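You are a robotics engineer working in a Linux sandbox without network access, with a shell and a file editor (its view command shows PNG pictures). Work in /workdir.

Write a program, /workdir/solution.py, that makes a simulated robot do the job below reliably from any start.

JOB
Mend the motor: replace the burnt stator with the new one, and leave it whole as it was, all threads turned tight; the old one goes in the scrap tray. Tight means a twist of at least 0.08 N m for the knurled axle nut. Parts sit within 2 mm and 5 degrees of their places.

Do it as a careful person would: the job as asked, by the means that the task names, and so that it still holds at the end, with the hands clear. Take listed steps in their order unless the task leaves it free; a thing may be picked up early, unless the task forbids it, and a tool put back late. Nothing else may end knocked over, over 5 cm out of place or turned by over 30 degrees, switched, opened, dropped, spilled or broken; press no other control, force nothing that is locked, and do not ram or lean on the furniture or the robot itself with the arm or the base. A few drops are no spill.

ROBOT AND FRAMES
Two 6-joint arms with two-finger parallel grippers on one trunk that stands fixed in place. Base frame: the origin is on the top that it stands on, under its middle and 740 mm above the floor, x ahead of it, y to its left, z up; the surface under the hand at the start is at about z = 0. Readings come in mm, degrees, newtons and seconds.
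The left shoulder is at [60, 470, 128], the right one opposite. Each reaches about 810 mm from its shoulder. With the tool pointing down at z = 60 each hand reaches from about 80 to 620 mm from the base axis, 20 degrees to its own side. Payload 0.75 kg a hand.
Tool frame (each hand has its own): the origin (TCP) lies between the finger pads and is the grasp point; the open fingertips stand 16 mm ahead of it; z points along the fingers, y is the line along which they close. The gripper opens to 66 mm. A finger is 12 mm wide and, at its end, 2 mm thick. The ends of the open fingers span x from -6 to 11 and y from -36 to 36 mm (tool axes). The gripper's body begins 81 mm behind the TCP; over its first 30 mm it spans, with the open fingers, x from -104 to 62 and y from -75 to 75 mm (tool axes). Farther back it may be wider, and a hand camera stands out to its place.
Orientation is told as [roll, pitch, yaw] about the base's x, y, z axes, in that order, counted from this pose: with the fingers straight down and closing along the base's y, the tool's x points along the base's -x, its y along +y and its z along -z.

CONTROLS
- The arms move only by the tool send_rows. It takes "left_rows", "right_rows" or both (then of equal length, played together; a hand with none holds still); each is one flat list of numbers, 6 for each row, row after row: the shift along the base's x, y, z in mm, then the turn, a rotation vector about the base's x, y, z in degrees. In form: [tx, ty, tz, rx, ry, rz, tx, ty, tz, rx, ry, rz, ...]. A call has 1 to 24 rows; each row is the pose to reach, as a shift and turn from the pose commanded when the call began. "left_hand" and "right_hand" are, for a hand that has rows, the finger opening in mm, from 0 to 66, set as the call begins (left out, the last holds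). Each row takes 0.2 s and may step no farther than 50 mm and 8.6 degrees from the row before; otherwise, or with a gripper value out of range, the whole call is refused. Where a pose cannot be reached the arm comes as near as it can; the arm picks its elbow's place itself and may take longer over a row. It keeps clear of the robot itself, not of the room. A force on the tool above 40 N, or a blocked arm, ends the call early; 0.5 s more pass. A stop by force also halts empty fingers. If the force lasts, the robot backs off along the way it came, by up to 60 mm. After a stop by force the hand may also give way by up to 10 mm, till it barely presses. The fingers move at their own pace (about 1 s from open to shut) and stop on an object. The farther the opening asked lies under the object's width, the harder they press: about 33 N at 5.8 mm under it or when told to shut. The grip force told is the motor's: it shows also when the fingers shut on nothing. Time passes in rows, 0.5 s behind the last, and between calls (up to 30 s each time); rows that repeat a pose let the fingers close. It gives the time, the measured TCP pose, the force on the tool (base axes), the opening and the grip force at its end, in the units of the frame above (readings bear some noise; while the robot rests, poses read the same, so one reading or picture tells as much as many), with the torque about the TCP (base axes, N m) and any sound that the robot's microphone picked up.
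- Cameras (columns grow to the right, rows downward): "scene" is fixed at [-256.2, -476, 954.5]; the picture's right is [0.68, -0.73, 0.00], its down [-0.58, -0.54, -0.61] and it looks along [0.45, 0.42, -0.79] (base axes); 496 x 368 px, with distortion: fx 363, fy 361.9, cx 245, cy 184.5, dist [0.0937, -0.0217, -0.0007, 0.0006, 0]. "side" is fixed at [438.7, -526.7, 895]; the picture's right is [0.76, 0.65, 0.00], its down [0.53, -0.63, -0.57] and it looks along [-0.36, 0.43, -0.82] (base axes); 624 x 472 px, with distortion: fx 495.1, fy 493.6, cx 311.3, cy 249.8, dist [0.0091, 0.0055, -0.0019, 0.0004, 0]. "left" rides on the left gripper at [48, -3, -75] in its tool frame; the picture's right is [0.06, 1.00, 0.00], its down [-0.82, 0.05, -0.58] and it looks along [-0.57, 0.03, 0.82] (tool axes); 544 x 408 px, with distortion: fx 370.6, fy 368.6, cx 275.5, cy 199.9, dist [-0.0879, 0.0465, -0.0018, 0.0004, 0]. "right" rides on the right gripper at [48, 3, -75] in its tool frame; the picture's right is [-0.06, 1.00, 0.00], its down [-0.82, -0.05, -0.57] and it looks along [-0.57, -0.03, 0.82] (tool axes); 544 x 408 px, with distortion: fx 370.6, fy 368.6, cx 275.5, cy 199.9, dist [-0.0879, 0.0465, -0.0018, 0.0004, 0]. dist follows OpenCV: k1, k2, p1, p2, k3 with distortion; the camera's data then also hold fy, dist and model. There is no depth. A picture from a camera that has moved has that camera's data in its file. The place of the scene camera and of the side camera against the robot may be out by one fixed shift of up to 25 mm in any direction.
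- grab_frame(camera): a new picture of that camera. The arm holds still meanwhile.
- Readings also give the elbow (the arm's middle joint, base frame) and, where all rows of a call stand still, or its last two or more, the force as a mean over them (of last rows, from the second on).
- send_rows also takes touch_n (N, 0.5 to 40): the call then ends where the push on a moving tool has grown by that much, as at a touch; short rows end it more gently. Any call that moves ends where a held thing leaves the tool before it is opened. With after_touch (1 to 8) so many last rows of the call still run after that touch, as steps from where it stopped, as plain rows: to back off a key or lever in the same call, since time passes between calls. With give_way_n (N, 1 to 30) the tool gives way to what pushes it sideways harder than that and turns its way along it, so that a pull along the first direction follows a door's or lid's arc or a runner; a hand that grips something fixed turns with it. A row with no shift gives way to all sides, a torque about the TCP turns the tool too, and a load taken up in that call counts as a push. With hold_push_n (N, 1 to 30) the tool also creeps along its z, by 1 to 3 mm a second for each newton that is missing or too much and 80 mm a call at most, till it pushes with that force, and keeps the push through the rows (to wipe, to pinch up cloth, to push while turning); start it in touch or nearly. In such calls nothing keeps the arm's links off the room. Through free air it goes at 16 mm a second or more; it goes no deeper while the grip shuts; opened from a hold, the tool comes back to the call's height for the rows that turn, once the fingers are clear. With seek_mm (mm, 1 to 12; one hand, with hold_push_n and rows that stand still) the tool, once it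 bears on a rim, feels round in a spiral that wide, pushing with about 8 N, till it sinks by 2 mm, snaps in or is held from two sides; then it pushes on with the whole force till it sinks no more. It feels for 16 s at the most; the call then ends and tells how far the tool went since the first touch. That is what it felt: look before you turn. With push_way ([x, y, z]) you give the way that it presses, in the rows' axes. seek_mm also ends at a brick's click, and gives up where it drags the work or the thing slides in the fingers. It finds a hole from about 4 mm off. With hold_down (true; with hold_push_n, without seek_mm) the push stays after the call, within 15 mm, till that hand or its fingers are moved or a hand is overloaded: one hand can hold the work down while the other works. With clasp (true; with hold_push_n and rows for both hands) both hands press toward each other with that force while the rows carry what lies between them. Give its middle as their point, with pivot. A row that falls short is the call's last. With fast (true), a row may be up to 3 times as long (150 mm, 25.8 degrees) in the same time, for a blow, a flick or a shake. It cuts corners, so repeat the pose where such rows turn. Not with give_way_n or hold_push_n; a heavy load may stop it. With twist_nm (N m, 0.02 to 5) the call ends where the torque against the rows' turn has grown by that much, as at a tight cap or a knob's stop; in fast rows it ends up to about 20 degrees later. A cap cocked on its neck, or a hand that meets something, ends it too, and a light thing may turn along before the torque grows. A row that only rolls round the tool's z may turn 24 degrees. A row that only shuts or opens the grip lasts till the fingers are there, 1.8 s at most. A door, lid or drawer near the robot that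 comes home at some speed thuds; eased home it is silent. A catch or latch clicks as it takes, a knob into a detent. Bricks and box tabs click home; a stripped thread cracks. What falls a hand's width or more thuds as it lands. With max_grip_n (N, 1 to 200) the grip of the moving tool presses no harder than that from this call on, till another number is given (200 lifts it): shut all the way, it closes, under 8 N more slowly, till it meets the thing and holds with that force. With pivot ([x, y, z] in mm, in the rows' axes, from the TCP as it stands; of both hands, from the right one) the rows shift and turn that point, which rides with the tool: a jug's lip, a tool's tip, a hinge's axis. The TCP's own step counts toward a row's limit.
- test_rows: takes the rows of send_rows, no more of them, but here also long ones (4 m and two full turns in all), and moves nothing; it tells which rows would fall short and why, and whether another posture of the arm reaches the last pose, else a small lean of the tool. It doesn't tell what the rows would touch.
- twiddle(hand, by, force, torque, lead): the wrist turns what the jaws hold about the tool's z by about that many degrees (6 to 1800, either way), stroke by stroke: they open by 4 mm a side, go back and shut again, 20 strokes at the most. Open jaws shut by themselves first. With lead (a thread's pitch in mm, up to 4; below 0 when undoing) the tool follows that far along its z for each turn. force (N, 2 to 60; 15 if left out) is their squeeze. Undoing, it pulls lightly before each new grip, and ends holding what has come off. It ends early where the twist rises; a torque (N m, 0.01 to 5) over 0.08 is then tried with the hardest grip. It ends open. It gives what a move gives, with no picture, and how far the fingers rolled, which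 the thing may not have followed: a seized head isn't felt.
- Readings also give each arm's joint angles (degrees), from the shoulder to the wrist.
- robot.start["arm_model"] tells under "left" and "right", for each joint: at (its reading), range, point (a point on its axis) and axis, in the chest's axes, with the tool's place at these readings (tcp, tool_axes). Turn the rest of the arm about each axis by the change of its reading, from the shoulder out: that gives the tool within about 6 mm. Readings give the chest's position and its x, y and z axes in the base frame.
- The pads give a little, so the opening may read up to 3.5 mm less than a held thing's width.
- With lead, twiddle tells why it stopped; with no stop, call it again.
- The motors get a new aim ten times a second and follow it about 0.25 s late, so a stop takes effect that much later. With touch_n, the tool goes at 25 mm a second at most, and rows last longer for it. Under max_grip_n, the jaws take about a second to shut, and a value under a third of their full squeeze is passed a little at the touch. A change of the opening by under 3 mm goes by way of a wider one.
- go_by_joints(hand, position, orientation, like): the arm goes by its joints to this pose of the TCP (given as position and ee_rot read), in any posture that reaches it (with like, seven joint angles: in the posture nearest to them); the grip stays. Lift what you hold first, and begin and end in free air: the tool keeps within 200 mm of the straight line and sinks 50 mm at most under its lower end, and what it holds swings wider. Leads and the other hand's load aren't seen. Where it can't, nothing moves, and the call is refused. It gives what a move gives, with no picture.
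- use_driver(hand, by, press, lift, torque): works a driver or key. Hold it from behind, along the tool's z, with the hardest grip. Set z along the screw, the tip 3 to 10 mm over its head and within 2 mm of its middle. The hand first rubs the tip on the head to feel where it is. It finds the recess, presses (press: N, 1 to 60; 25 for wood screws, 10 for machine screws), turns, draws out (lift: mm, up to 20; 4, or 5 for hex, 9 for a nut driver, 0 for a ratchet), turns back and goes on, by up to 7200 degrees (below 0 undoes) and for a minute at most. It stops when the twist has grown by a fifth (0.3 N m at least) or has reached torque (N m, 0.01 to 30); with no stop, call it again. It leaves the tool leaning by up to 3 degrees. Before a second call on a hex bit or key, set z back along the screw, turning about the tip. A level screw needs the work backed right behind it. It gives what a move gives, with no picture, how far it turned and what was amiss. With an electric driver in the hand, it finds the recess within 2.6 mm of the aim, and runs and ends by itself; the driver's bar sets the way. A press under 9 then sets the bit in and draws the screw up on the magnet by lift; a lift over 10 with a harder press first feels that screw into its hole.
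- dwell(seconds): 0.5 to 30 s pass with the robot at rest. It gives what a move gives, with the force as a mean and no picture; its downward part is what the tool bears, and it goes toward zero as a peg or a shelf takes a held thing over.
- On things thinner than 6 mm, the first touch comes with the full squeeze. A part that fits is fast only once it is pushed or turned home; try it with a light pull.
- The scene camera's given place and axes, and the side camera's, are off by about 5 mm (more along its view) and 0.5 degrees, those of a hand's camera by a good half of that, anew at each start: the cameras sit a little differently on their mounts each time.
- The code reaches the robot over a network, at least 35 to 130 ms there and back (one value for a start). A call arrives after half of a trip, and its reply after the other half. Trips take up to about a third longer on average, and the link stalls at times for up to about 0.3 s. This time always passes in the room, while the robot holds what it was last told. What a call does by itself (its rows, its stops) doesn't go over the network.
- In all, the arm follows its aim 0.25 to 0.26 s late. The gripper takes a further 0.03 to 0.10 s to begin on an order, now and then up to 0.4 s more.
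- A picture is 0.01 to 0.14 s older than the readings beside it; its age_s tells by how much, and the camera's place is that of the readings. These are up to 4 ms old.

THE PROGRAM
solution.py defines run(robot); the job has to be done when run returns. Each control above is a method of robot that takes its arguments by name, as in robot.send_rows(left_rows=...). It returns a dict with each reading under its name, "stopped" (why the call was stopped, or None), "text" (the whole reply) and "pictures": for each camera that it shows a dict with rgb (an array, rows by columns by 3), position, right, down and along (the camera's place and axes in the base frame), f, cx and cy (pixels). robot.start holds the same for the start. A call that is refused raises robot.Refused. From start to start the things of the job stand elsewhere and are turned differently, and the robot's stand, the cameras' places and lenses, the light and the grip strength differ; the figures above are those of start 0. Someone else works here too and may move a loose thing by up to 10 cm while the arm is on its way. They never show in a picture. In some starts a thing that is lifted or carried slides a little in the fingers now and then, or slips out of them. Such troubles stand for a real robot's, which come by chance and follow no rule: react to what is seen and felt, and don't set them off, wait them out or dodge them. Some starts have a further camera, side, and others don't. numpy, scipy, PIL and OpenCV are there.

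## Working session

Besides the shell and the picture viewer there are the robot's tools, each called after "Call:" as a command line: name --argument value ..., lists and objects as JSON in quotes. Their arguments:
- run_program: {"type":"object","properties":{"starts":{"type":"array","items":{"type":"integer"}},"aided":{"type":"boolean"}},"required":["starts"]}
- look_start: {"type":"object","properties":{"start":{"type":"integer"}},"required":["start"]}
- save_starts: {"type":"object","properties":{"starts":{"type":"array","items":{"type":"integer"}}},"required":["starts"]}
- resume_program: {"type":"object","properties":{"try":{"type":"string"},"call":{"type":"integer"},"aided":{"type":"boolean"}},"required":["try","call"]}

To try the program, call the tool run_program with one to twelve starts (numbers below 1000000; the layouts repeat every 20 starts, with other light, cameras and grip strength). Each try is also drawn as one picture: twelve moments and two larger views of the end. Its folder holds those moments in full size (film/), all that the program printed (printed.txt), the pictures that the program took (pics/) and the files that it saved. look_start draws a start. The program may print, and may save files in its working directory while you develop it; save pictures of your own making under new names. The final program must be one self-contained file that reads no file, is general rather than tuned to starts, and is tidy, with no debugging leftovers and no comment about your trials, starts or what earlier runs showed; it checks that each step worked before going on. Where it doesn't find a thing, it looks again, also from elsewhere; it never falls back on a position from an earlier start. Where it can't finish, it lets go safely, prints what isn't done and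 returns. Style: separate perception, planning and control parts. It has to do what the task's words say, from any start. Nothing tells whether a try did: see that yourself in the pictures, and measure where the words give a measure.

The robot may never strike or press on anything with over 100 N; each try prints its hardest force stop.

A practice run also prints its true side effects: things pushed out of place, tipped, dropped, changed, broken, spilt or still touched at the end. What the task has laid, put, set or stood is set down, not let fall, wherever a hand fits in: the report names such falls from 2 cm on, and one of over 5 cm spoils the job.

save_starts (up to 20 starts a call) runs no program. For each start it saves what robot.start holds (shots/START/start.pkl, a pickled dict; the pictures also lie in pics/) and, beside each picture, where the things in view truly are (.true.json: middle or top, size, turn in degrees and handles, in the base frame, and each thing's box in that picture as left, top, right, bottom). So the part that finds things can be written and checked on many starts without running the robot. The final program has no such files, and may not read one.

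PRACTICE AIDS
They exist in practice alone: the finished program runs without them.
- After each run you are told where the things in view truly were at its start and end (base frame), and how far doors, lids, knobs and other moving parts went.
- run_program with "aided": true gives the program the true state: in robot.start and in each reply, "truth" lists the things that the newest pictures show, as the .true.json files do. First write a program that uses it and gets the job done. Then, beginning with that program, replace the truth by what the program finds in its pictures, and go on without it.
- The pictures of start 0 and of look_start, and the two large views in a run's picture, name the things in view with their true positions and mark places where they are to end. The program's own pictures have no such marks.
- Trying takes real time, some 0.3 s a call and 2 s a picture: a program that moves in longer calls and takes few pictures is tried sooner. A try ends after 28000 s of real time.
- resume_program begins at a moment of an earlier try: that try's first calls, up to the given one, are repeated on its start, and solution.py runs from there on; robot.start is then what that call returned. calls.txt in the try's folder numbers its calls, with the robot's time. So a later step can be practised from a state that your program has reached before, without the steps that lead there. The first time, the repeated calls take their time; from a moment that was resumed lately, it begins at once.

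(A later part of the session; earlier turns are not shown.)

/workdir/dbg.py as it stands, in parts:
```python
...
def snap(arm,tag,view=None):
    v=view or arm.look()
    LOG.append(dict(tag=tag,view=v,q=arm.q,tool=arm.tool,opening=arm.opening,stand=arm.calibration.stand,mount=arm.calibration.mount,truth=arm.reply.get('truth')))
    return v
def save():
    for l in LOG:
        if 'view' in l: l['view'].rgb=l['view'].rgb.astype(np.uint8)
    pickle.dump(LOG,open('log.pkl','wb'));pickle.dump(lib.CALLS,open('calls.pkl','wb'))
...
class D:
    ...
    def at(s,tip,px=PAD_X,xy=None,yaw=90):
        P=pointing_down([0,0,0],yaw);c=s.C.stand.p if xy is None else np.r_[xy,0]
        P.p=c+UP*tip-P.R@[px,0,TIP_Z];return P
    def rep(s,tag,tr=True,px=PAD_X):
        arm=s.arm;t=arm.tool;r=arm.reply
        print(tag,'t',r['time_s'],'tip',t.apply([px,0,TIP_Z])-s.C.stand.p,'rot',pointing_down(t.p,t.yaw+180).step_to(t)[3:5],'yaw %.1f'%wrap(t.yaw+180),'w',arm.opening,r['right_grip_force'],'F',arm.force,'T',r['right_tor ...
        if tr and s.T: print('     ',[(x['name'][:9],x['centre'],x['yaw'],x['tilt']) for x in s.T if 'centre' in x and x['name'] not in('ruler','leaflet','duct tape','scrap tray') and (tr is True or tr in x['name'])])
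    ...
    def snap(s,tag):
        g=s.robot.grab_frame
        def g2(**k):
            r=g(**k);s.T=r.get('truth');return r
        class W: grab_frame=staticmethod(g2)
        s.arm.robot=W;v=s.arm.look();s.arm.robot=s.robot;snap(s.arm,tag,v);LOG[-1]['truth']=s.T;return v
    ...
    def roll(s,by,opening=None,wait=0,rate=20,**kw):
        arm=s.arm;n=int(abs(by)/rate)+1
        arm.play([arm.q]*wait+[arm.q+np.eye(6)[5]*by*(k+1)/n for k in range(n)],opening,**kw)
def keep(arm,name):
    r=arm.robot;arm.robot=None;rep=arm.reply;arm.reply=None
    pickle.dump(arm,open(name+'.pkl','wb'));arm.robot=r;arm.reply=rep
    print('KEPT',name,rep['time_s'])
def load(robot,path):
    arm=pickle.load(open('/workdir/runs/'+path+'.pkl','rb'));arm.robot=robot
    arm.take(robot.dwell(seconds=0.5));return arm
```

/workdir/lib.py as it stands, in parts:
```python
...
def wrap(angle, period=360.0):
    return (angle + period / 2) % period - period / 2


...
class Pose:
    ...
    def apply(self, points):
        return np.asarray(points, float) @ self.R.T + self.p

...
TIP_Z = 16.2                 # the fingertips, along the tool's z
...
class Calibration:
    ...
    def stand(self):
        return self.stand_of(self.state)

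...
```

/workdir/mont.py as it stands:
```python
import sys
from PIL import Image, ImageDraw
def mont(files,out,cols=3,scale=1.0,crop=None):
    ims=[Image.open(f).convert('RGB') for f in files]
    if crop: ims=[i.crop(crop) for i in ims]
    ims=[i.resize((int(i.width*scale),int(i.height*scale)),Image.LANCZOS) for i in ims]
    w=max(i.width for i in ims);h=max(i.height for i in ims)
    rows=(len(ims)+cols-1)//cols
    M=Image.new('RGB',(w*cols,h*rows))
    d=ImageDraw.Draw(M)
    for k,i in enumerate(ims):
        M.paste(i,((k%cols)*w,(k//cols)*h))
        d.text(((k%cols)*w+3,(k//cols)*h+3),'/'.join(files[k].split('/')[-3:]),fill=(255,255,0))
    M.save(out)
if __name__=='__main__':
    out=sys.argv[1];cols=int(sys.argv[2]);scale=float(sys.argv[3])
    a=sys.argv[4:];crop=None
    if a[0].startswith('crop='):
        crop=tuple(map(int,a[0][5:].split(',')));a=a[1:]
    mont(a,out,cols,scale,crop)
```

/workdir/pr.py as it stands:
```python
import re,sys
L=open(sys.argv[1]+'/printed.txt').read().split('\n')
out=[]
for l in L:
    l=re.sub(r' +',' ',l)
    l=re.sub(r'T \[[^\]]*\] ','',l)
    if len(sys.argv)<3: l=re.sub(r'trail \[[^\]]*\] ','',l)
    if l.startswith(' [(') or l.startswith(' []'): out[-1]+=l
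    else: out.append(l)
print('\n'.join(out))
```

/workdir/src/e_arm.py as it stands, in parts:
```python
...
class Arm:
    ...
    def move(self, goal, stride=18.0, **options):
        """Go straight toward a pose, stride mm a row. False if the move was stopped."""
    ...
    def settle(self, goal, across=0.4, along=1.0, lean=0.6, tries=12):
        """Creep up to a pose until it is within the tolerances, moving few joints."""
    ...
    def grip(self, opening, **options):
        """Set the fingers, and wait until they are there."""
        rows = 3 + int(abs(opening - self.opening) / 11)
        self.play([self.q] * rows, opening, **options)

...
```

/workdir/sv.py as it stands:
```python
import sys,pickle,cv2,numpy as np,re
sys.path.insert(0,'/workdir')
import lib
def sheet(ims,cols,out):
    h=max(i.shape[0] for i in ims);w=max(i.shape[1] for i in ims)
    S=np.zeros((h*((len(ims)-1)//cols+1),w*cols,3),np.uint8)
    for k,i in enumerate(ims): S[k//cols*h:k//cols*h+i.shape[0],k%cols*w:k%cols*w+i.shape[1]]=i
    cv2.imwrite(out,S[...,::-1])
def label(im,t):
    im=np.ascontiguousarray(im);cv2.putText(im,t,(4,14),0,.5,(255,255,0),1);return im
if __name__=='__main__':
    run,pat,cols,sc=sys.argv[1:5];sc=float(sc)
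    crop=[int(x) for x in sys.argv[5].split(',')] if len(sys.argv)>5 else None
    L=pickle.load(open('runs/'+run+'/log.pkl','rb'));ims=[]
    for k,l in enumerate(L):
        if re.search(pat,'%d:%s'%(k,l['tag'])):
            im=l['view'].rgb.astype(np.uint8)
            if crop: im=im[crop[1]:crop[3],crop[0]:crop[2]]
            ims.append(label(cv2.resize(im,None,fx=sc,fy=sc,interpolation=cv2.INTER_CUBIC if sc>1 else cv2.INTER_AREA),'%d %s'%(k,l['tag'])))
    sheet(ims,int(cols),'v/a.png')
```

Call:
resume_program --try "009_start11" --call 311 --aided true

```text
start 11: the program ran to its end; ended at 611 s after 205 calls; force stops 0; side effects: mend nut is still touched; picture: runs/010_start11/film.png
truly, at the start (base frame, mm): new stator middle [195.0, -160.0, 10.0], turned -29.0 degrees; purple motor bell middle [108.0, -20.0, 80.0], turned -90.0 degrees; long white propeller middle [108.0, -20.0, 98.0], turned -90.0 degrees; red thrust bearing middle [108.0, -20.0, 107.0], turned -90.0 degrees; knurled axle nut middle [108.0, -20.0, 124.0], turned -90.0 degrees; scrap tray top [73.0, -202.0, 4.0], turned 26.0 degrees; duct tape middle [483.0, 410.0, 24.0], turned -60.0 degrees; ruler middle [513.0, -430.0, 2.0], turned -84.0 degrees; scrap tray middle [73.0, -202.0, 12.0], turned 26.0 degrees
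truly, at the end (base frame, mm): new stator middle [108.0, -20.0, 76.0], turned -29.0 degrees; purple motor bell middle [108.0, -20.0, 80.0], turned -88.0 degrees; long white propeller middle [108.0, -20.0, 98.0], turned -89.0 degrees; red thrust bearing middle [108.0, -20.0, 107.0], turned -89.0 degrees; knurled axle nut middle [108.0, -20.0, 128.0], turned -166.0 degrees; burnt stator middle [72.0, -205.0, 14.0], turned -90.0 degrees; scrap tray top [73.0, -201.0, 4.0], turned 26.0 degrees; scrap tray middle [73.0, -201.0, 12.0], turned 26.0 degrees; duct tape middle [483.0, 410.0, 24.0], turned -60.0 degrees; leaflet middle [416.0, -23.0, 133.0], turned -82.0 degrees
 -0.19 126.67] rot [-0.28  0.24] yaw 90.0 w 16.7 22.0 F [0.3 6.5 3.4] T [-0.2, -0.02, 0.04] trail [-0.06  0.17  0.53  0.04 -0.17  0.  ]  
      [('red thrus', [109.0, -21.0, 128.0], -90.0, 1)]
red in 119 t 574.8 tip [ -0.47   0.27 117.29] rot [-0.27 -0.16] yaw 89.8 w 16.7 21.7 F [0.5 2.7 5.1] T [-0.25, 0.04, -0.01] trail [-0.02  0.78  0.62 -0.04 -0.23 -0.1 ]  
      [('red thrus', [108.0, -20.0, 119.0], -90.0, 1)]
red in 112 t 576.0 tip [ -0.84   0.09 109.73] rot [0.06 0.19] yaw 90.4 w 16.8 21.8 F [ 0.6 16.5  1.7] T [-0.23, -0.03, 0.0] trail [-0.18 -1.19  0.18  0.06  0.24  0.01]  
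      [('red thrus', [108.0, -20.0, 111.0], -89.0, 0)]
red in 105 t 577.3 tip [ -0.28   0.17 105.43] rot [ 0.18 -0.09] yaw 89.8 w 16.8 22.0 F [-0.6  0.7  8. ] T [-0.02, 0.07, 0.0] trail [-0.24  1.21  0.43 -0.12 -0.04 -0.01]  
      [('red thrus', [108.0, -20.0, 107.0], -90.0, 0)]
red in 102 t 578.4 tip [ -0.25   0.22 105.29] rot [0.3  0.29] yaw 89.9 w 16.8 22.6 F [-0.9  3.1 14.7] T [-0.4, -0.05, 0.01] trail [-0.04  1.38  0.71 -0.12 -0.42 -0.24]  
      [('red thrus', [108.0, -20.0, 107.0], -90.0, 0)]
red done t 583.2 tip [  2.37  -0.76 163.51] rot [-0.52 -0.23] yaw 90.0 w 32.1 0.1 F [-0.3  1.2 -6.4] T [0.27, -0.06, 0.0] trail [ 0.29 -1.43 -1.28  0.07  0.78 -0.09]  
      [('red thrus', [108.0, -20.0, 107.0], -90.0, 0)]
KEPT k4 583.2
knurl at t 595.5 tip [ -81.85 -104.34    3.07] rot [-0.48  0.2 ] yaw 90.0 w 32.1 0.1 F [-0.6  1.6 -0.6] T [-0.11, -0.05, 0.06] trail [ 0.11  0.06 -0.07  0.05 -0.3  -0.21]  
      [('knurled a', [29.0, -122.0, 12.0], -168.0, 0)]
knurl grip t 597.8 tip [ -82.29 -103.8     3.05] rot [-0.28  0.3 ] yaw 89.9 w 16.6 22.2 F [-0.3 -0.5  0.1] T [0.29, -0.01, -0.01] trail [ 0.09  0.09 -0.12 -0.06  0.05 -0.25]  
      [('knurled a', [27.0, -122.0, 12.0], -168.0, 0)]
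KEPT k5 601.4
knurl aim t 607.9 tip [ -0.43  -2.32 127.29] rot [-0.42  0.05] yaw 90.2 w 16.6 22.2 F [1.1 6.1 0. ] T [0.29, -0.09, -0.02] trail [0.09 0.05 0.02 0.11 0.32 0.4 ]  
      [('knurled a', [108.0, -19.0, 136.0], -168.0, 0)]
knurl in 121 t 609.3 tip [ -0.78  -3.72 120.98] rot [-0.5  -0.04] yaw 89.5 w 16.6 22.4 F [ 2.3 13.6  2.2] T [-0.31, -0.02, 0.03] trail [-0.27 -1.12  0.59  0.21 -0.73 -0.3 ]  
      [('knurled a', [108.0, -20.0, 130.0], -168.0, 0)]
knurl in 118 t 610.4 tip [ -0.72  -3.74 119.04] rot [-0.19  0.2 ] yaw 90.1 w 16.6 21.9 F [-0.4  2.4 15.2] T [-0.43, -0.04, -0.06] trail [-0.12  1.31  0.33  0.08 -0.45 -0.23]  
      [('knurled a', [108.0, -20.0, 128.0], -166.0, 0)]
KEPT k6 610.4
```

```bash
cd /workdir; python3 pr.py runs/010_start11 | cut -c1-190 | sed 's/rot //; s/yaw [0-9.]* //' | head -52; python3 sv.py 010_start11 'axle|aim|new (high|above|at|held)|knurl (high|above|at|held|in)' 5 1.15 140,0,410,260
```

```text
new at t 431.2 tip [ 85.68 -140.3 6.97] [-0.3 0.04] w 45.1 0.0 F [ 0.4 1.1 -6.3]  [('new stato', [195.0, -160.0, 10.0], -29.0, 0)]
new grip t 433.7 tip [ 86.12 -138.81 8.41] [ 0.11 -0.06] w 30.1 22.6 F [ 2.5 1.6 -0.4]  [('new stato', [195.0, -160.0, 10.0], -29.0, 0)]
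new aim t 442.3 tip [ -0.34 -0.79 131.48] [-0.21 -0.11] w 30.1 22.5 F [ 0.1 -10.6 -4.1]  [('new stato', [108.0, -22.0, 134.0], -29.0, 0)]
new in 125 t 443.8 tip [ -1.73 -1.01 121.86] [-0.43 0.44] w 30.1 22.8 F [-0.4 0.4 2.7]  [('new stato', [107.0, -22.0, 124.0], -29.0, 1)]
new in 118 t 445.0 tip [ -0.2 -0.26 117.32] [-0.31 0.18] w 30.1 22.2 F [0.4 2.5 3.6]  [('new stato', [108.0, -21.0, 120.0], -29.0, 1)]
new in 111 t 446.5 tip [ 1.04 0.58 107.77] [-0.41 -0.11] w 30.1 22.5 F [-0.6 2.7 2.8]  [('new stato', [109.0, -21.0, 110.0], -29.0, 1)]
new in 104 t 447.6 tip [ -0.52 -0.38 100.22] [-0.18 0.13] w 30.1 22.6 F [ 2.2 13.9 1. ]  [('new stato', [108.0, -21.0, 103.0], -29.0, 0)]
new in 97 t 448.6 tip [ 0.29 -0.54 93.78] [-0.28 -0.13] w 30.1 22.5 F [0.9 1.8 4.7]  [('new stato', [109.0, -22.0, 96.0], -29.0, 1)]
new in 90 t 449.7 tip [-0.26 0.82 87.64] [-0.05 0.11] w 30.1 22.1 F [-0.2 3.4 5.4]  [('new stato', [108.0, -20.0, 90.0], -29.0, 0)]
new in 83 t 450.9 tip [-0.24 0.56 81.26] [ 0.35 -0.05] w 30.1 22.7 F [-0.5 6.3 5.2]  [('new stato', [108.0, -20.0, 84.0], -29.0, 0)]
new in 76 t 452.2 tip [-0.17 0.63 76.58] [ 0.27 -0.03] w 30.1 22.6 F [-0.1 6.9 5.6]  [('new stato', [108.0, -20.0, 79.0], -29.0, 0)]
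new in 70 t 453.7 tip [-0.15 0.64 72.18] [ 0.29 -0. ] w 30.2 22.5 F [-0.8 6.4 14.1]  [('new stato', [108.0, -20.0, 76.0], -29.0, 0)]
new done t 459.4 tip [ 0.87 -1.06 163.93] [-0.98 -0.31] w 45.3 0.1 F [ 0.3 -0.4 -6.2]  [('new stato', [108.0, -20.0, 76.0], -29.0, 0)]
KEPT k1 459.4
purple at t 472.6 tip [ 68.69 -219.56 9.65] [-0.07 -0.15] w 51.9 0.1 F [-1. -1.1 -1.9]  [('purple mo', [179.0, -240.0, 13.0], -88.0, 0)]
purple grip t 475.3 tip [ 69.67 -218.52 9.76] [ 0.22 -0.33] w 36.9 22.8 F [-1.7 -1. -0.6]  [('purple mo', [179.0, -240.0, 13.0], -88.0, 0)]
purple aim t 489.0 tip [ 0.08 -0.28 115.5 ] [0.37 0.09] w 36.9 23.1 F [-0.9 3.3 -1.6]  [('purple mo', [109.0, -22.0, 121.0], -88.0, 0)]
purple in 108 t 490.4 tip [ 0.76 -0.84 110.22] [ 0.47 -0.08] w 36.9 22.8 F [1.8 1.8 4.6]  [('purple mo', [109.0, -23.0, 116.0], -89.0, 0)]
purple in 101 t 492.1 tip [ -0.66 0.53 104.53] [ 0.4 -0.06] w 36.9 22.8 F [-0.6 -6.5 2.8]  [('purple mo', [108.0, -21.0, 110.0], -88.0, 0)]
purple in 94 t 494.0 tip [-0.73 1.15 90.56] [-0.07 0.32] w 36.9 22.6 F [-0.2 3.3 4.8]  [('purple mo', [108.0, -20.0, 96.0], -89.0, 1)]
purple in 87 t 495.0 tip [-0.47 1.05 88.52] [0.04 0.05] w 36.9 23.2 F [ 0.9 11.2 1.9]  [('purple mo', [108.0, -20.0, 94.0], -88.0, 0)]
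purple in 80 t 496.7 tip [-0.28 0.98 76.78] [ 0.14 -0.09] w 36.9 22.9 F [-1.3 7.6 4.9]  [('purple mo', [108.0, -20.0, 82.0], -89.0, 0)]
purple in 73 t 497.7 tip [-0.25 0.84 72.54] [0.06 0.24] w 36.9 23.3 F [-0.9 10.3 13.5]  [('purple mo', [108.0, -20.0, 80.0], -89.0, 0)]
purple done t 503.0 tip [ -0.4 -0.72 164.12] [-0.93 -0.29] w 51.4 0.2 F [ 0.4 0.2 -6.2]  [('purple mo', [108.0, -20.0, 80.0], -89.0, 0)]
KEPT k2 503.0
long at t 521.9 tip [ 138.88 -208.65 2.04] [ 0.23 -0.16] w 33.7 0.0 F [ 3.1 3.7 -0.9]  [('long whit', [249.0, -229.0, 5.0], -87.0, 0)]
long grip t 524.3 tip [ 138.58 -208.45 2.04] [ 0.23 -0.17] w 15.0 21.6 F [0.5 0.6 0.1]  [('long whit', [247.0, -229.0, 5.0], -87.0, 0)]
long aim t 535.4 tip [ 0.29 0.13 125.82] [ 0.1 -0.03] w 15.0 21.9 F [-0.8 6.1 -4.6]  [('long whit', [109.0, -21.0, 131.0], -91.0, 0)]
long in 119 t 536.9 tip [ -0.04 0.04 120.22] [ 0.32 -0.01] w 15.0 22.0 F [0.3 2.1 4.9]  [('long whit', [109.0, -22.0, 125.0], -91.0, 0)]
long in 112 t 538.6 tip [ -0.23 1.1 112.19] [ 0.41 -0.1 ] w 15.0 21.7 F [0. 2.9 5.3]  [('long whit', [108.0, -20.0, 117.0], -91.0, 0)]
long in 105 t 540.0 tip [ -0.52 0.93 106.11] [ 0.13 -0.1 ] w 15.0 22.2 F [-1.2 1.9 4.3]  [('long whit', [108.0, -20.0, 111.0], -91.0, 0)]
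long in 98 t 541.7 tip [-0.53 0.9 99.4 ] [0.54 0.13] w 15.0 22.2 F [0.4 5.1 5.9]  [('long whit', [108.0, -20.0, 104.0], -91.0, 0)]
long in 92 t 543.2 tip [-0.4 0.79 93.17] [0.45 0.15] w 15.0 21.4 F [-1.5 4.5 12.8]  [('long whit', [108.0, -20.0, 98.0], -91.0, 0)]
long done t 548.2 tip [ 3.3 -0.8 165.06] [-0.62 -0.13] w 33.8 0.2 F [-0.2 0.9 -5.6]  [('long whit', [108.0, -20.0, 98.0], -91.0, 0)]
KEPT k3 548.2
red at t 561.9 tip [ 77.73 -79.28 2.42] [0.34 0.16] w 31.6 0.0 F [-0.6 2.5 -1.7]  [('red thrus', [188.0, -100.0, 4.0], -90.0, 0)]
red grip t 564.1 tip [ 78.19 -80.36 2.57] [0.04 0.26] w 16.8 21.9 F [0.5 0.6 0.1]  [('red thrus', [187.0, -101.0, 4.0], -90.0, 0)]
red aim t 573.3 tip [ -0.18 -0.19 126.67] [-0.28 0.24] w 16.7 22.0 F [0.3 6.5 3.4]  [('red thrus', [109.0, -21.0, 128.0], -90.0, 1)]
red in 119 t 574.8 tip [ -0.47 0.27 117.29] [-0.27 -0.16] w 16.7 21.7 F [0.5 2.7 5.1]  [('red thrus', [108.0, -20.0, 119.0], -90.0, 1)]
red in 112 t 576.0 tip [ -0.84 0.09 109.73] [0.06 0.19] w 16.8 21.8 F [ 0.6 16.5 1.7]  [('red thrus', [108.0, -20.0, 111.0], -89.0, 0)]
red in 105 t 577.3 tip [ -0.28 0.17 105.43] [ 0.18 -0.09] w 16.8 22.0 F [-0.6 0.7 8. ]  [('red thrus', [108.0, -20.0, 107.0], -90.0, 0)]
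red in 102 t 578.4 tip [ -0.25 0.22 105.29] [0.3 0.29] w 16.8 22.6 F [-0.9 3.1 14.7]  [('red thrus', [108.0, -20.0, 107.0], -90.0, 0)]
red done t 583.2 tip [ 2.37 -0.76 163.51] [-0.52 -0.23] w 32.1 0.1 F [-0.3 1.2 -6.4]  [('red thrus', [108.0, -20.0, 107.0], -90.0, 0)]
KEPT k4 583.2
knurl at t 595.5 tip [ -81.85 -104.34 3.07] [-0.48 0.2 ] w 32.1 0.1 F [-0.6 1.6 -0.6]  [('knurled a', [29.0, -122.0, 12.0], -168.0, 0)]
knurl grip t 597.8 tip [ -82.29 -103.8 3.05] [-0.28 0.3 ] w 16.6 22.2 F [-0.3 -0.5 0.1]  [('knurled a', [27.0, -122.0, 12.0], -168.0, 0)]
KEPT k5 601.4
knurl aim t 607.9 tip [ -0.43 -2.32 127.29] [-0.42 0.05] w 16.6 22.2 F [1.1 6.1 0. ]  [('knurled a', [108.0, -19.0, 136.0], -168.0, 0)]
knurl in 121 t 609.3 tip [ -0.78 -3.72 120.98] [-0.5 -0.04] w 16.6 22.4 F [ 2.3 13.6 2.2]  [('knurled a', [108.0, -20.0, 130.0], -168.0, 0)]
knurl in 118 t 610.4 tip [ -0.72 -3.74 119.04] [-0.19 0.2 ] w 16.6 21.9 F [-0.4 2.4 15.2]  [('knurled a', [108.0, -20.0, 128.0], -166.0, 0)]
KEPT k6 610.4
```

View /workdir/v/a.png

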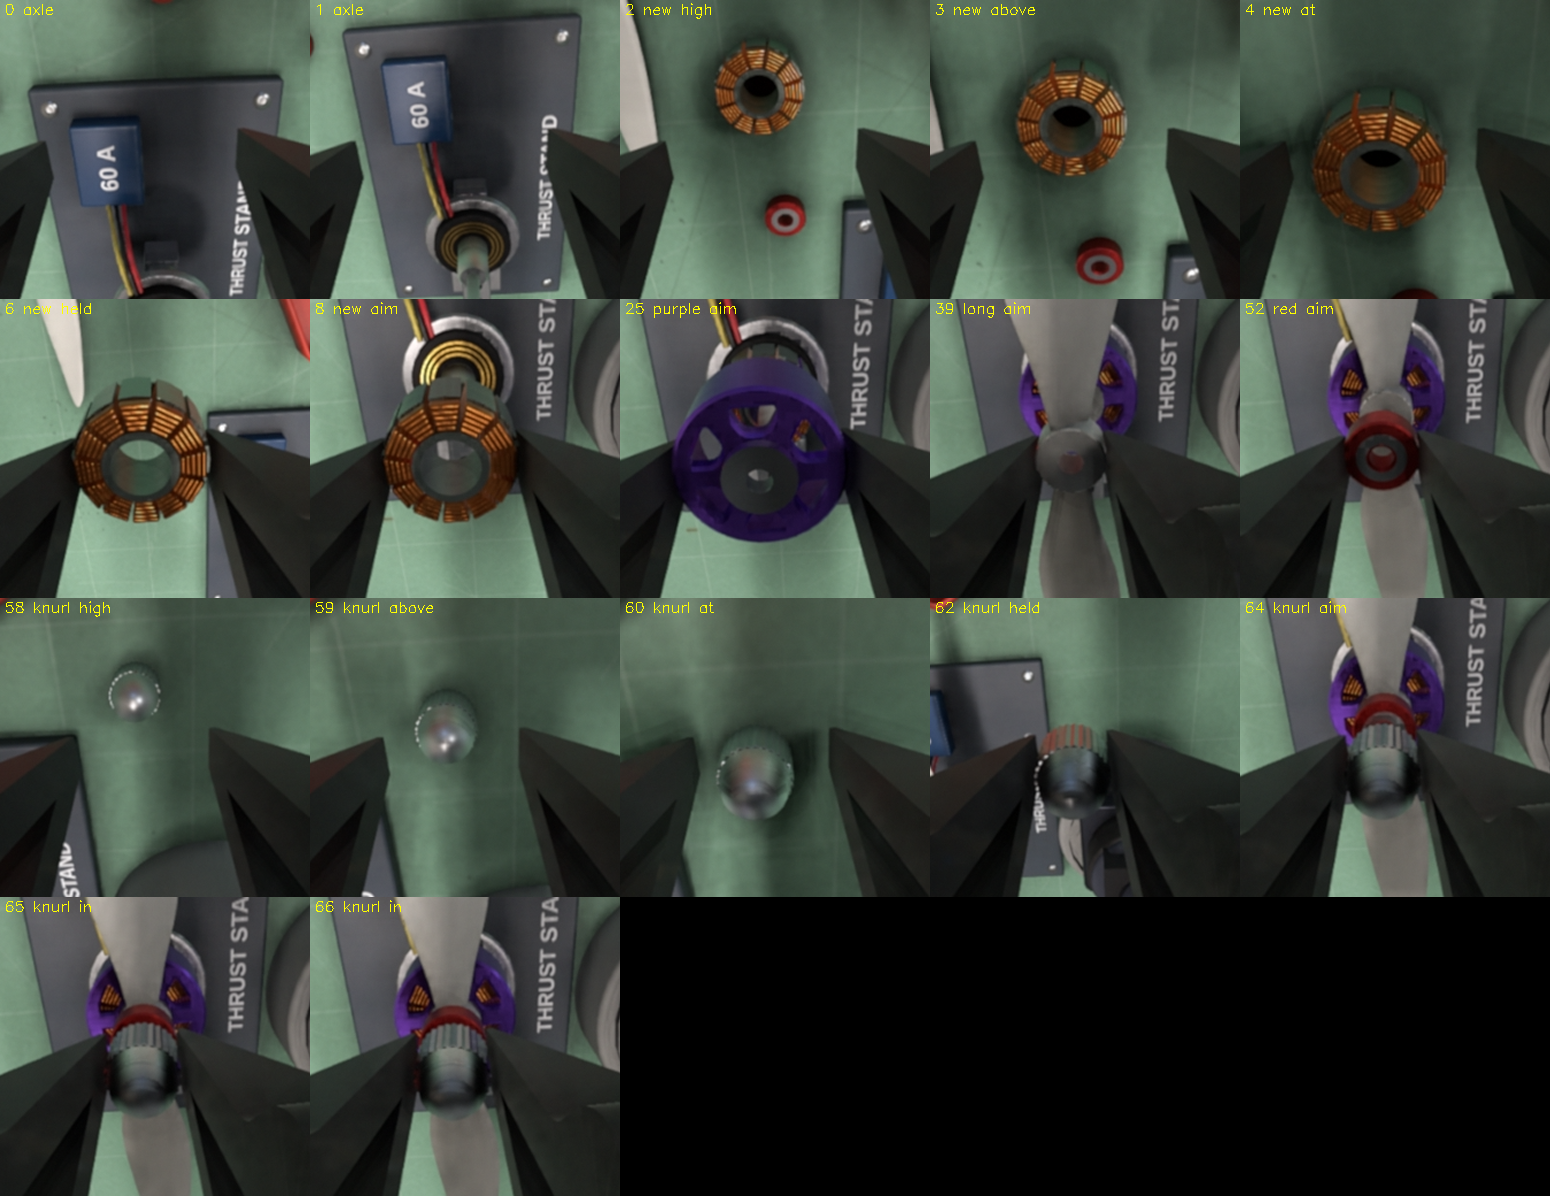

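```bash
cd /workdir; tail -2 runs/010_start11/calls.txt; cat > solution.py <<'E'
import sys,time; sys.path.insert(0,'/workdir')
from dbg import *
def run(robot):
    arm=load(robot,'010_start11/k6');C=arm.calibration;d=D(robot,arm)
    def rep(tag):
        d.snap(tag);t=arm.tool;r=arm.reply;n=[x for x in d.T if 'centre' in x]
        print(tag,r['time_s'],t.apply([0,0,TIP_Z])-C.stand.p,'yaw %.0f'%wrap(t.yaw+180),'w',arm.opening,r['right_grip_force'],'T',r['right_torque'][2],'tr %.2f'%arm.trail[5],[(x['name'][:3],x['centre'][2],x['yaw']) for x in n if x['name'][:3] in('knu','red','lon','pur')],arm.stopped or '', r['text'].split('1.0]]')[-1].replace('\n',' | '))
    d.roll(90);rep('first')
    d.roll(-180,28,wait=3)
    for k in range(19):
        arm.settle(d.at(max(118-.4*k,114),0,yaw=180),across=.8,along=1.2,lean=1)
        d.roll(180,0,wait=5,max_grip_n=15 if k<16 else 15+6*(k-15));rep('tw')
        if k==8: keep(arm,'k1')
        d.roll(-180,28,wait=3)
    d.roll(90);arm.move(d.at(170),stride=8);rep('end')
    robot.grab_frame(camera='scene')
    save()
E
```

```text
515 610.4 s grab_frame
516 610.5 s grab_frame
```

Call:
resume_program --try "010_start11" --call 516 --aided true

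```text
start 11: the program crashed; ended at 742 s after 71 calls; force stops 0; side effects: none; picture: runs/011_start11/film.png
truly, at the start (base frame, mm): new stator middle [195.0, -160.0, 10.0], turned -29.0 degrees; purple motor bell middle [108.0, -20.0, 80.0], turned -90.0 degrees; long white propeller middle [108.0, -20.0, 98.0], turned -90.0 degrees; red thrust bearing middle [108.0, -20.0, 107.0], turned -90.0 degrees; knurled axle nut middle [108.0, -20.0, 124.0], turned -90.0 degrees; scrap tray top [73.0, -202.0, 4.0], turned 26.0 degrees; duct tape middle [483.0, 410.0, 24.0], turned -60.0 degrees; ruler middle [513.0, -430.0, 2.0], turned -84.0 degrees; scrap tray middle [73.0, -202.0, 12.0], turned 26.0 degrees
truly, at the end (base frame, mm): new stator middle [108.0, -20.0, 76.0], turned -29.0 degrees; purple motor bell middle [108.0, -20.0, 80.0], turned -88.0 degrees; long white propeller middle [108.0, -20.0, 98.0], turned -89.0 degrees; red thrust bearing middle [108.0, -20.0, 107.0], turned -89.0 degrees; knurled axle nut middle [108.0, -20.0, 124.0], turned 18.0 degrees; burnt stator middle [72.0, -205.0, 14.0], turned -90.0 degrees; scrap tray top [73.0, -201.0, 4.0], turned 26.0 degrees; scrap tray middle [73.0, -201.0, 12.0], turned 26.0 degrees; duct tape middle [483.0, 410.0, 24.0], turned -60.0 degrees; leaflet middle [416.0, -23.0, 133.0], turned -82.0 degrees
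0, -89.0), ('knu', 126.0, -74.0)]  
tw 673.1 [ -1.49   0.55 115.41] yaw 0 w 16.7 12.3 T 0.05 tr 0.34 [('pur', 80.0, -88.0), ('lon', 98.0, -89.0), ('red', 107.0, -89.0), ('knu', 126.0, 107.0)]  
tw 682.1 [ -1.42   0.62 114.48] yaw 1 w 16.5 12.5 T 0.05 tr 0.09 [('pur', 80.0, -88.0), ('lon', 98.0, -89.0), ('red', 107.0, -89.0), ('knu', 125.0, -73.0)]  
tw 695.3 [ -1.21   0.56 114.37] yaw 0 w 17.0 12.7 T 0.0 tr -0.02 [('pur', 80.0, -88.0), ('lon', 98.0, -89.0), ('red', 107.0, -89.0), ('knu', 125.0, 107.0)]  
tw 703.2 [ -0.43   0.65 115.13] yaw -0 w 16.9 13.0 T -0.03 tr 0.17 [('pur', 80.0, -88.0), ('lon', 98.0, -89.0), ('red', 107.0, -89.0), ('knu', 125.0, -71.0)]  
KEPT k1 703.2
tw 711.6 [ -3.09   0.44 113.3 ] yaw 1 w 16.6 13.0 T 0.04 tr 0.95 [('pur', 80.0, -88.0), ('lon', 98.0, -89.0), ('red', 107.0, -89.0), ('knu', 124.0, 111.0)]  
tw 720.6 [ -2.67   0.66 111.03] yaw 1 w 16.8 12.9 T 0.03 tr 0.31 [('pur', 80.0, -88.0), ('lon', 98.0, -89.0), ('red', 107.0, -89.0), ('knu', 124.0, -67.0)]  
tw 730.4 [  0.89   0.7  113.59] yaw -0 w 17.0 12.6 T 0.06 tr 0.28 [('pur', 80.0, -88.0), ('lon', 98.0, -89.0), ('red', 107.0, -89.0), ('knu', 124.0, -158.0)]  
tw 738.3 [-14.94  -2.36 114.59] yaw 11 w 0.1 25.9 T 0.03 tr 10.51 [('pur', 80.0, -88.0), ('lon', 98.0, -89.0), ('red', 107.0, -89.0), ('knu', 124.0, -169.0)] stopped in row 15 (right hand): the held thing left the tool; the commanded pose is now the measured one  | stopped in row 15 (right hand): the held thing left the tool; the commanded pose is now the measured one
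Traceback (most recent call last):
  File "solution.py", line 11, in run
    arm.settle(d.at(max(118-.4*k,114),0,yaw=180),across=.8,along=1.2,lean=1)
    ~~~~~~~~~~^^^^^^^^^^^^^^^^^^^^^^^^^^^^^^^^^^^^^^^^^^^^^^^^^^^^^^^^^^^^^^
  File "/workdir/lib.py", line 515, in settle
    self.play([self.q + best[1]], relax=0.6)
    ~~~~~~~~~^^^^^^^^^^^^^^^^^^^^^^^^^^^^^^^
  File "/workdir/lib.py", line 473, in play
    self.take(self.robot.send_rows(**options))
              ~~~~~~~~~~~~~~~~~~~~^^^^^^^^^^^
Refused: row 1 steps farther than a row can; nothing moved
```

```bash
cd /workdir; head -16 runs/011_start11/printed.txt | sed "s/('pur.*('knu'//"; ls runs/011_start11/pics | tail -8 | tr '\n' ' '; cd runs/011_start11/pics; python3 ../../../mont.py ../../../v/a.png 4 1.2 crop=140,0,410,260 $(ls *right.png | tail -4)
```

```text
first 613.5 [ -1.11   0.57 117.69] yaw -0 w 16.5 21.9 T 0.06 tr 0.08 [, 128.0, 106.0)]  
tw 627.5 [ -1.66   0.77 119.36] yaw 1 w 16.8 12.3 T 0.03 tr 0.22 [, 128.0, -73.0)]  
tw 637.4 [ -1.92   0.52 116.1 ] yaw 1 w 16.7 13.0 T 0.02 tr 0.48 [, 127.0, 106.0)]  
tw 647.5 [ -1.19   0.48 113.69] yaw 0 w 16.4 15.9 T 0.06 tr -0.17 [, 127.0, -72.0)]  
tw 656.8 [ -1.85   0.59 116.72] yaw 0 w 16.7 17.4 T 0.04 tr 0.26 [, 127.0, 107.0)]  
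tw 664.6 [ -1.59   0.65 116.93] yaw 0 w 16.9 12.6 T 0.03 tr 0.62 [, 126.0, -74.0)]  
tw 673.1 [ -1.49   0.55 115.41] yaw 0 w 16.7 12.3 T 0.05 tr 0.34 [, 126.0, 107.0)]  
tw 682.1 [ -1.42   0.62 114.48] yaw 1 w 16.5 12.5 T 0.05 tr 0.09 [, 125.0, -73.0)]  
tw 695.3 [ -1.21   0.56 114.37] yaw 0 w 17.0 12.7 T 0.0 tr -0.02 [, 125.0, 107.0)]  
tw 703.2 [ -0.43   0.65 115.13] yaw -0 w 16.9 13.0 T -0.03 tr 0.17 [, 125.0, -71.0)]  
KEPT k1 703.2
tw 711.6 [ -3.09   0.44 113.3 ] yaw 1 w 16.6 13.0 T 0.04 tr 0.95 [, 124.0, 111.0)]  
tw 720.6 [ -2.67   0.66 111.03] yaw 1 w 16.8 12.9 T 0.03 tr 0.31 [, 124.0, -67.0)]  
tw 730.4 [  0.89   0.7  113.59] yaw -0 w 17.0 12.6 T 0.06 tr 0.28 [, 124.0, -158.0)]  
tw 738.3 [-14.94  -2.36 114.59] yaw 11 w 0.1 25.9 T 0.03 tr 10.51 [, 124.0, -169.0)] stopped in row 15 (right hand): the held thing left the tool; the commanded pose is now the measured one  | stopped in row 15 (right hand): the held thing left the tool; the commanded pose is now the measured one
Traceback (most recent call last):
626_right.json 626_right.png 631_right.json 631_right.png 636_right.json 636_right.png 639_right.json 639_right.png 
```

View /workdir/v/a.png

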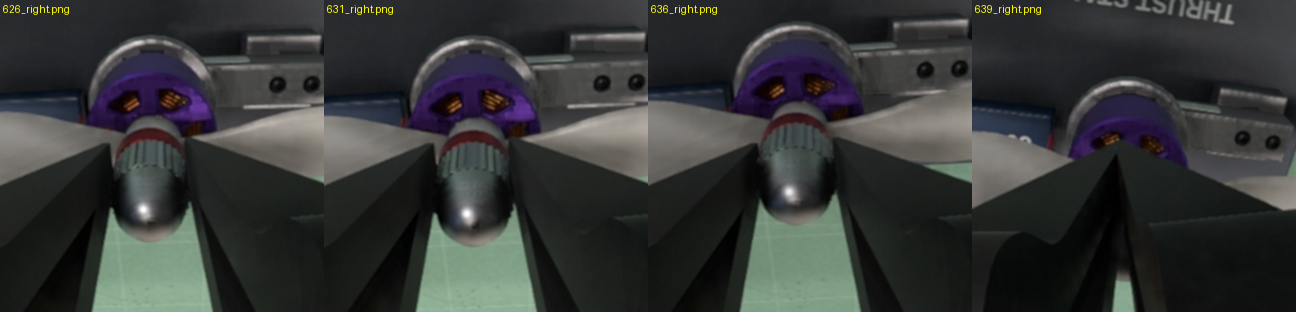

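```bash
cd /workdir; grep -n " 703.2" runs/011_start11/calls.txt; cat > solution.py <<'E'
import sys,time; sys.path.insert(0,'/workdir')
from dbg import *
def run(robot):
    arm=load(robot,'011_start11/k1');C=arm.calibration;d=D(robot,arm)
    def rep(tag,pic=True):
        if pic: d.snap(tag)
        t=arm.tool;r=arm.reply;n=[x for x in d.T if 'centre' in x]
        print(tag,r['time_s'],t.apply([0,0,TIP_Z])-C.stand.p,'yaw %.1f'%wrap(t.yaw+180),'w',arm.opening,r['right_grip_force'],'T',r['right_torque'][2],'tr %.2f'%arm.trail[5],[(x['yaw']) for x in n if x['name'][:3] in('knu','red','lon','pur')],arm.stopped or '', r['text'].split('1.0]]')[-1].replace('\n',' | '))
    for k in range(2):
        d.roll(-180,28,wait=3)
        arm.settle(d.at(114,0,yaw=180),across=.8,along=1.2,lean=1)
        d.roll(180,0,wait=5,max_grip_n=200);rep('tw')
    d.roll(-135,28,wait=3);d.snap('open')
    arm.settle(d.at(113,1,yaw=135),across=.8,along=1.2,lean=1);keep(arm,'k1')
    arm.grip(0);d.roll(40);rep('a')
    for k in range(26):
        d.roll(4);rep('s')
    arm.grip(28);keep(arm,'k2')
    save()
E
```

```text
568:568 703.2 s send_rows
569:569 703.2 s grab_frame
```

Call:
resume_program --try "011_start11" --call 569 --aided true

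```text
start 11: the program ran to its end; ended at 757 s after 72 calls; force stops 0; side effects: none; picture: runs/012_start11/film.png
truly, at the start (base frame, mm): new stator middle [195.0, -160.0, 10.0], turned -29.0 degrees; purple motor bell middle [108.0, -20.0, 80.0], turned -90.0 degrees; long white propeller middle [108.0, -20.0, 98.0], turned -90.0 degrees; red thrust bearing middle [108.0, -20.0, 107.0], turned -90.0 degrees; knurled axle nut middle [108.0, -20.0, 124.0], turned -90.0 degrees; scrap tray top [73.0, -202.0, 4.0], turned 26.0 degrees; duct tape middle [483.0, 410.0, 24.0], turned -60.0 degrees; ruler middle [513.0, -430.0, 2.0], turned -84.0 degrees; scrap tray middle [73.0, -202.0, 12.0], turned 26.0 degrees
truly, at the end (base frame, mm): new stator middle [108.0, -20.0, 76.0], turned -29.0 degrees; purple motor bell middle [108.0, -20.0, 80.0], turned -88.0 degrees; long white propeller middle [108.0, -20.0, 98.0], turned -89.0 degrees; red thrust bearing middle [108.0, -20.0, 107.0], turned -89.0 degrees; knurled axle nut middle [108.0, -20.0, 124.0], turned -169.0 degrees; burnt stator middle [72.0, -205.0, 14.0], turned -90.0 degrees; scrap tray top [73.0, -201.0, 4.0], turned 26.0 degrees; scrap tray middle [73.0, -201.0, 12.0], turned 26.0 degrees; duct tape middle [483.0, 410.0, 24.0], turned -60.0 degrees; leaflet middle [416.0, -23.0, 133.0], turned -82.0 degrees
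5.0]  
s 733.4 [ -0.7    0.48 112.61] yaw 86.3 w 16.3 33.1 T 0.06 tr -0.18 [-88.0, -89.0, -89.0, -119.0]  
s 734.3 [ -0.63   0.5  112.61] yaw 82.1 w 16.3 33.1 T 0.03 tr 0.23 [-88.0, -89.0, -89.0, -123.0]  
s 735.2 [ -0.53   0.54 112.59] yaw 78.0 w 16.3 32.6 T 0.03 tr 0.30 [-88.0, -89.0, -89.0, -128.0]  
s 736.2 [ -0.52   0.61 112.51] yaw 73.8 w 16.3 33.5 T 0.07 tr -0.10 [-88.0, -89.0, -89.0, -132.0]  
s 737.2 [ -0.4    0.53 112.51] yaw 69.3 w 16.3 32.8 T 0.07 tr 0.01 [-88.0, -89.0, -89.0, -136.0]  
s 738.1 [ -0.37   0.57 112.45] yaw 65.0 w 16.3 32.7 T 0.06 tr -0.01 [-88.0, -89.0, -89.0, -141.0]  
s 739.0 [ -0.37   0.65 112.43] yaw 60.8 w 16.3 32.4 T 0.1 tr 0.09 [-88.0, -89.0, -89.0, -145.0]  
s 739.8 [ -0.24   0.65 112.39] yaw 56.7 w 16.3 33.4 T 0.14 tr 0.25 [-88.0, -89.0, -89.0, -149.0]  
s 740.7 [ -0.26   0.62 112.46] yaw 52.8 w 16.3 32.8 T 0.14 tr 0.38 [-88.0, -89.0, -89.0, -152.0]  
s 741.6 [ -0.2    0.66 112.47] yaw 48.5 w 16.3 33.1 T 0.16 tr 0.00 [-88.0, -89.0, -89.0, -156.0]  
s 742.5 [ -0.1    0.58 112.43] yaw 44.2 w 16.3 33.4 T 0.13 tr 0.04 [-88.0, -89.0, -89.0, -160.0]  
s 743.3 [  0.17   0.88 112.5 ] yaw 40.1 w 16.4 32.8 T 0.15 tr 0.23 [-88.0, -89.0, -89.0, -163.0]  
s 744.2 [  0.39   0.98 112.41] yaw 35.8 w 16.4 33.2 T 0.14 tr 0.10 [-88.0, -89.0, -89.0, -165.0]  
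s 745.1 [  0.87   1.11 112.45] yaw 31.6 w 16.4 33.0 T 0.11 tr 0.08 [-88.0, -89.0, -89.0, -165.0]  
s 745.9 [  1.2    1.19 112.32] yaw 27.5 w 16.4 32.9 T 0.16 tr 0.18 [-88.0, -89.0, -89.0, -166.0]  
s 746.8 [  1.37   1.23 112.43] yaw 23.2 w 16.6 33.0 T 0.19 tr -0.01 [-88.0, -89.0, -89.0, -168.0]  
s 747.7 [  1.7    1.13 112.44] yaw 19.3 w 16.6 33.1 T 0.2 tr 0.41 [-88.0, -89.0, -89.0, -169.0]  
s 748.5 [  2.27   1.02 112.41] yaw 15.5 w 16.7 33.2 T 0.22 tr 0.60 [-88.0, -89.0, -89.0, -169.0]  
s 749.4 [  2.64   1.07 112.34] yaw 10.9 w 16.7 33.0 T 0.2 tr -0.42 [-88.0, -89.0, -89.0, -169.0]  
s 750.5 [  2.85   0.74 112.29] yaw 6.3 w 16.7 33.0 T 0.2 tr -0.13 [-88.0, -89.0, -89.0, -169.0]  
s 751.3 [  3.77   0.37 112.3 ] yaw 1.8 w 16.7 32.5 T 0.14 tr -0.18 [-88.0, -89.0, -89.0, -169.0]  
s 752.4 [  3.71   0.15 112.23] yaw -2.6 w 16.7 32.8 T 0.18 tr -0.03 [-88.0, -89.0, -89.0, -169.0]  
s 753.3 [  4.1   -0.08 112.11] yaw -6.9 w 16.6 33.4 T 0.23 tr 0.03 [-88.0, -89.0, -89.0, -169.0]  
s 754.2 [  4.14  -0.5  112.  ] yaw -11.1 w 16.6 33.3 T 0.2 tr 0.14 [-88.0, -89.0, -89.0, -169.0]  
s 755.0 [  3.83  -0.91 112.  ] yaw -15.5 w 16.7 32.7 T 0.21 tr -0.02 [-88.0, -89.0, -89.0, -169.0]  
KEPT k2 756.8
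```

```bash
cd /workdir; cat runs/012_start11/printed.txt
```

```text
tw 713.0 [ -2.49   0.61 112.14] yaw 1.2 w 16.7 32.9 T 0.02 tr 0.57 [-88.0, -89.0, -89.0, 110.0]  
tw 723.5 [ -1.94   0.72 113.87] yaw 0.5 w 16.2 33.1 T -0.02 tr 0.29 [-88.0, -89.0, -89.0, -70.0]  
KEPT k1 728.5
a 731.6 [ -0.77   0.43 112.73] yaw 94.9 w 16.3 32.8 T 0.01 tr 0.65 [-88.0, -89.0, -89.0, -111.0]  
s 732.5 [ -0.72   0.46 112.65] yaw 90.8 w 16.3 33.4 T 0.02 tr 0.05 [-88.0, -89.0, -89.0, -115.0]  
s 733.4 [ -0.7    0.48 112.61] yaw 86.3 w 16.3 33.1 T 0.06 tr -0.18 [-88.0, -89.0, -89.0, -119.0]  
s 734.3 [ -0.63   0.5  112.61] yaw 82.1 w 16.3 33.1 T 0.03 tr 0.23 [-88.0, -89.0, -89.0, -123.0]  
s 735.2 [ -0.53   0.54 112.59] yaw 78.0 w 16.3 32.6 T 0.03 tr 0.30 [-88.0, -89.0, -89.0, -128.0]  
s 736.2 [ -0.52   0.61 112.51] yaw 73.8 w 16.3 33.5 T 0.07 tr -0.10 [-88.0, -89.0, -89.0, -132.0]  
s 737.2 [ -0.4    0.53 112.51] yaw 69.3 w 16.3 32.8 T 0.07 tr 0.01 [-88.0, -89.0, -89.0, -136.0]  
s 738.1 [ -0.37   0.57 112.45] yaw 65.0 w 16.3 32.7 T 0.06 tr -0.01 [-88.0, -89.0, -89.0, -141.0]  
s 739.0 [ -0.37   0.65 112.43] yaw 60.8 w 16.3 32.4 T 0.1 tr 0.09 [-88.0, -89.0, -89.0, -145.0]  
s 739.8 [ -0.24   0.65 112.39] yaw 56.7 w 16.3 33.4 T 0.14 tr 0.25 [-88.0, -89.0, -89.0, -149.0]  
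s 740.7 [ -0.26   0.62 112.46] yaw 52.8 w 16.3 32.8 T 0.14 tr 0.38 [-88.0, -89.0, -89.0, -152.0]  
s 741.6 [ -0.2    0.66 112.47] yaw 48.5 w 16.3 33.1 T 0.16 tr 0.00 [-88.0, -89.0, -89.0, -156.0]  
s 742.5 [ -0.1    0.58 112.43] yaw 44.2 w 16.3 33.4 T 0.13 tr 0.04 [-88.0, -89.0, -89.0, -160.0]  
s 743.3 [  0.17   0.88 112.5 ] yaw 40.1 w 16.4 32.8 T 0.15 tr 0.23 [-88.0, -89.0, -89.0, -163.0]  
s 744.2 [  0.39   0.98 112.41] yaw 35.8 w 16.4 33.2 T 0.14 tr 0.10 [-88.0, -89.0, -89.0, -165.0]  
s 745.1 [  0.87   1.11 112.45] yaw 31.6 w 16.4 33.0 T 0.11 tr 0.08 [-88.0, -89.0, -89.0, -165.0]  
s 745.9 [  1.2    1.19 112.32] yaw 27.5 w 16.4 32.9 T 0.16 tr 0.18 [-88.0, -89.0, -89.0, -166.0]  
s 746.8 [  1.37   1.23 112.43] yaw 23.2 w 16.6 33.0 T 0.19 tr -0.01 [-88.0, -89.0, -89.0, -168.0]  
s 747.7 [  1.7    1.13 112.44] yaw 19.3 w 16.6 33.1 T 0.2 tr 0.41 [-88.0, -89.0, -89.0, -169.0]  
s 748.5 [  2.27   1.02 112.41] yaw 15.5 w 16.7 33.2 T 0.22 tr 0.60 [-88.0, -89.0, -89.0, -169.0]  
s 749.4 [  2.64   1.07 112.34] yaw 10.9 w 16.7 33.0 T 0.2 tr -0.42 [-88.0, -89.0, -89.0, -169.0]  
s 750.5 [  2.85   0.74 112.29] yaw 6.3 w 16.7 33.0 T 0.2 tr -0.13 [-88.0, -89.0, -89.0, -169.0]  
s 751.3 [  3.77   0.37 112.3 ] yaw 1.8 w 16.7 32.5 T 0.14 tr -0.18 [-88.0, -89.0, -89.0, -169.0]  
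s 752.4 [  3.71   0.15 112.23] yaw -2.6 w 16.7 32.8 T 0.18 tr -0.03 [-88.0, -89.0, -89.0, -169.0]  
s 753.3 [  4.1   -0.08 112.11] yaw -6.9 w 16.6 33.4 T 0.23 tr 0.03 [-88.0, -89.0, -89.0, -169.0]  
s 754.2 [  4.14  -0.5  112.  ] yaw -11.1 w 16.6 33.3 T 0.2 tr 0.14 [-88.0, -89.0, -89.0, -169.0]  
s 755.0 [  3.83  -0.91 112.  ] yaw -15.5 w 16.7 32.7 T 0.21 tr -0.02 [-88.0, -89.0, -89.0, -169.0]  
KEPT k2 756.8
```

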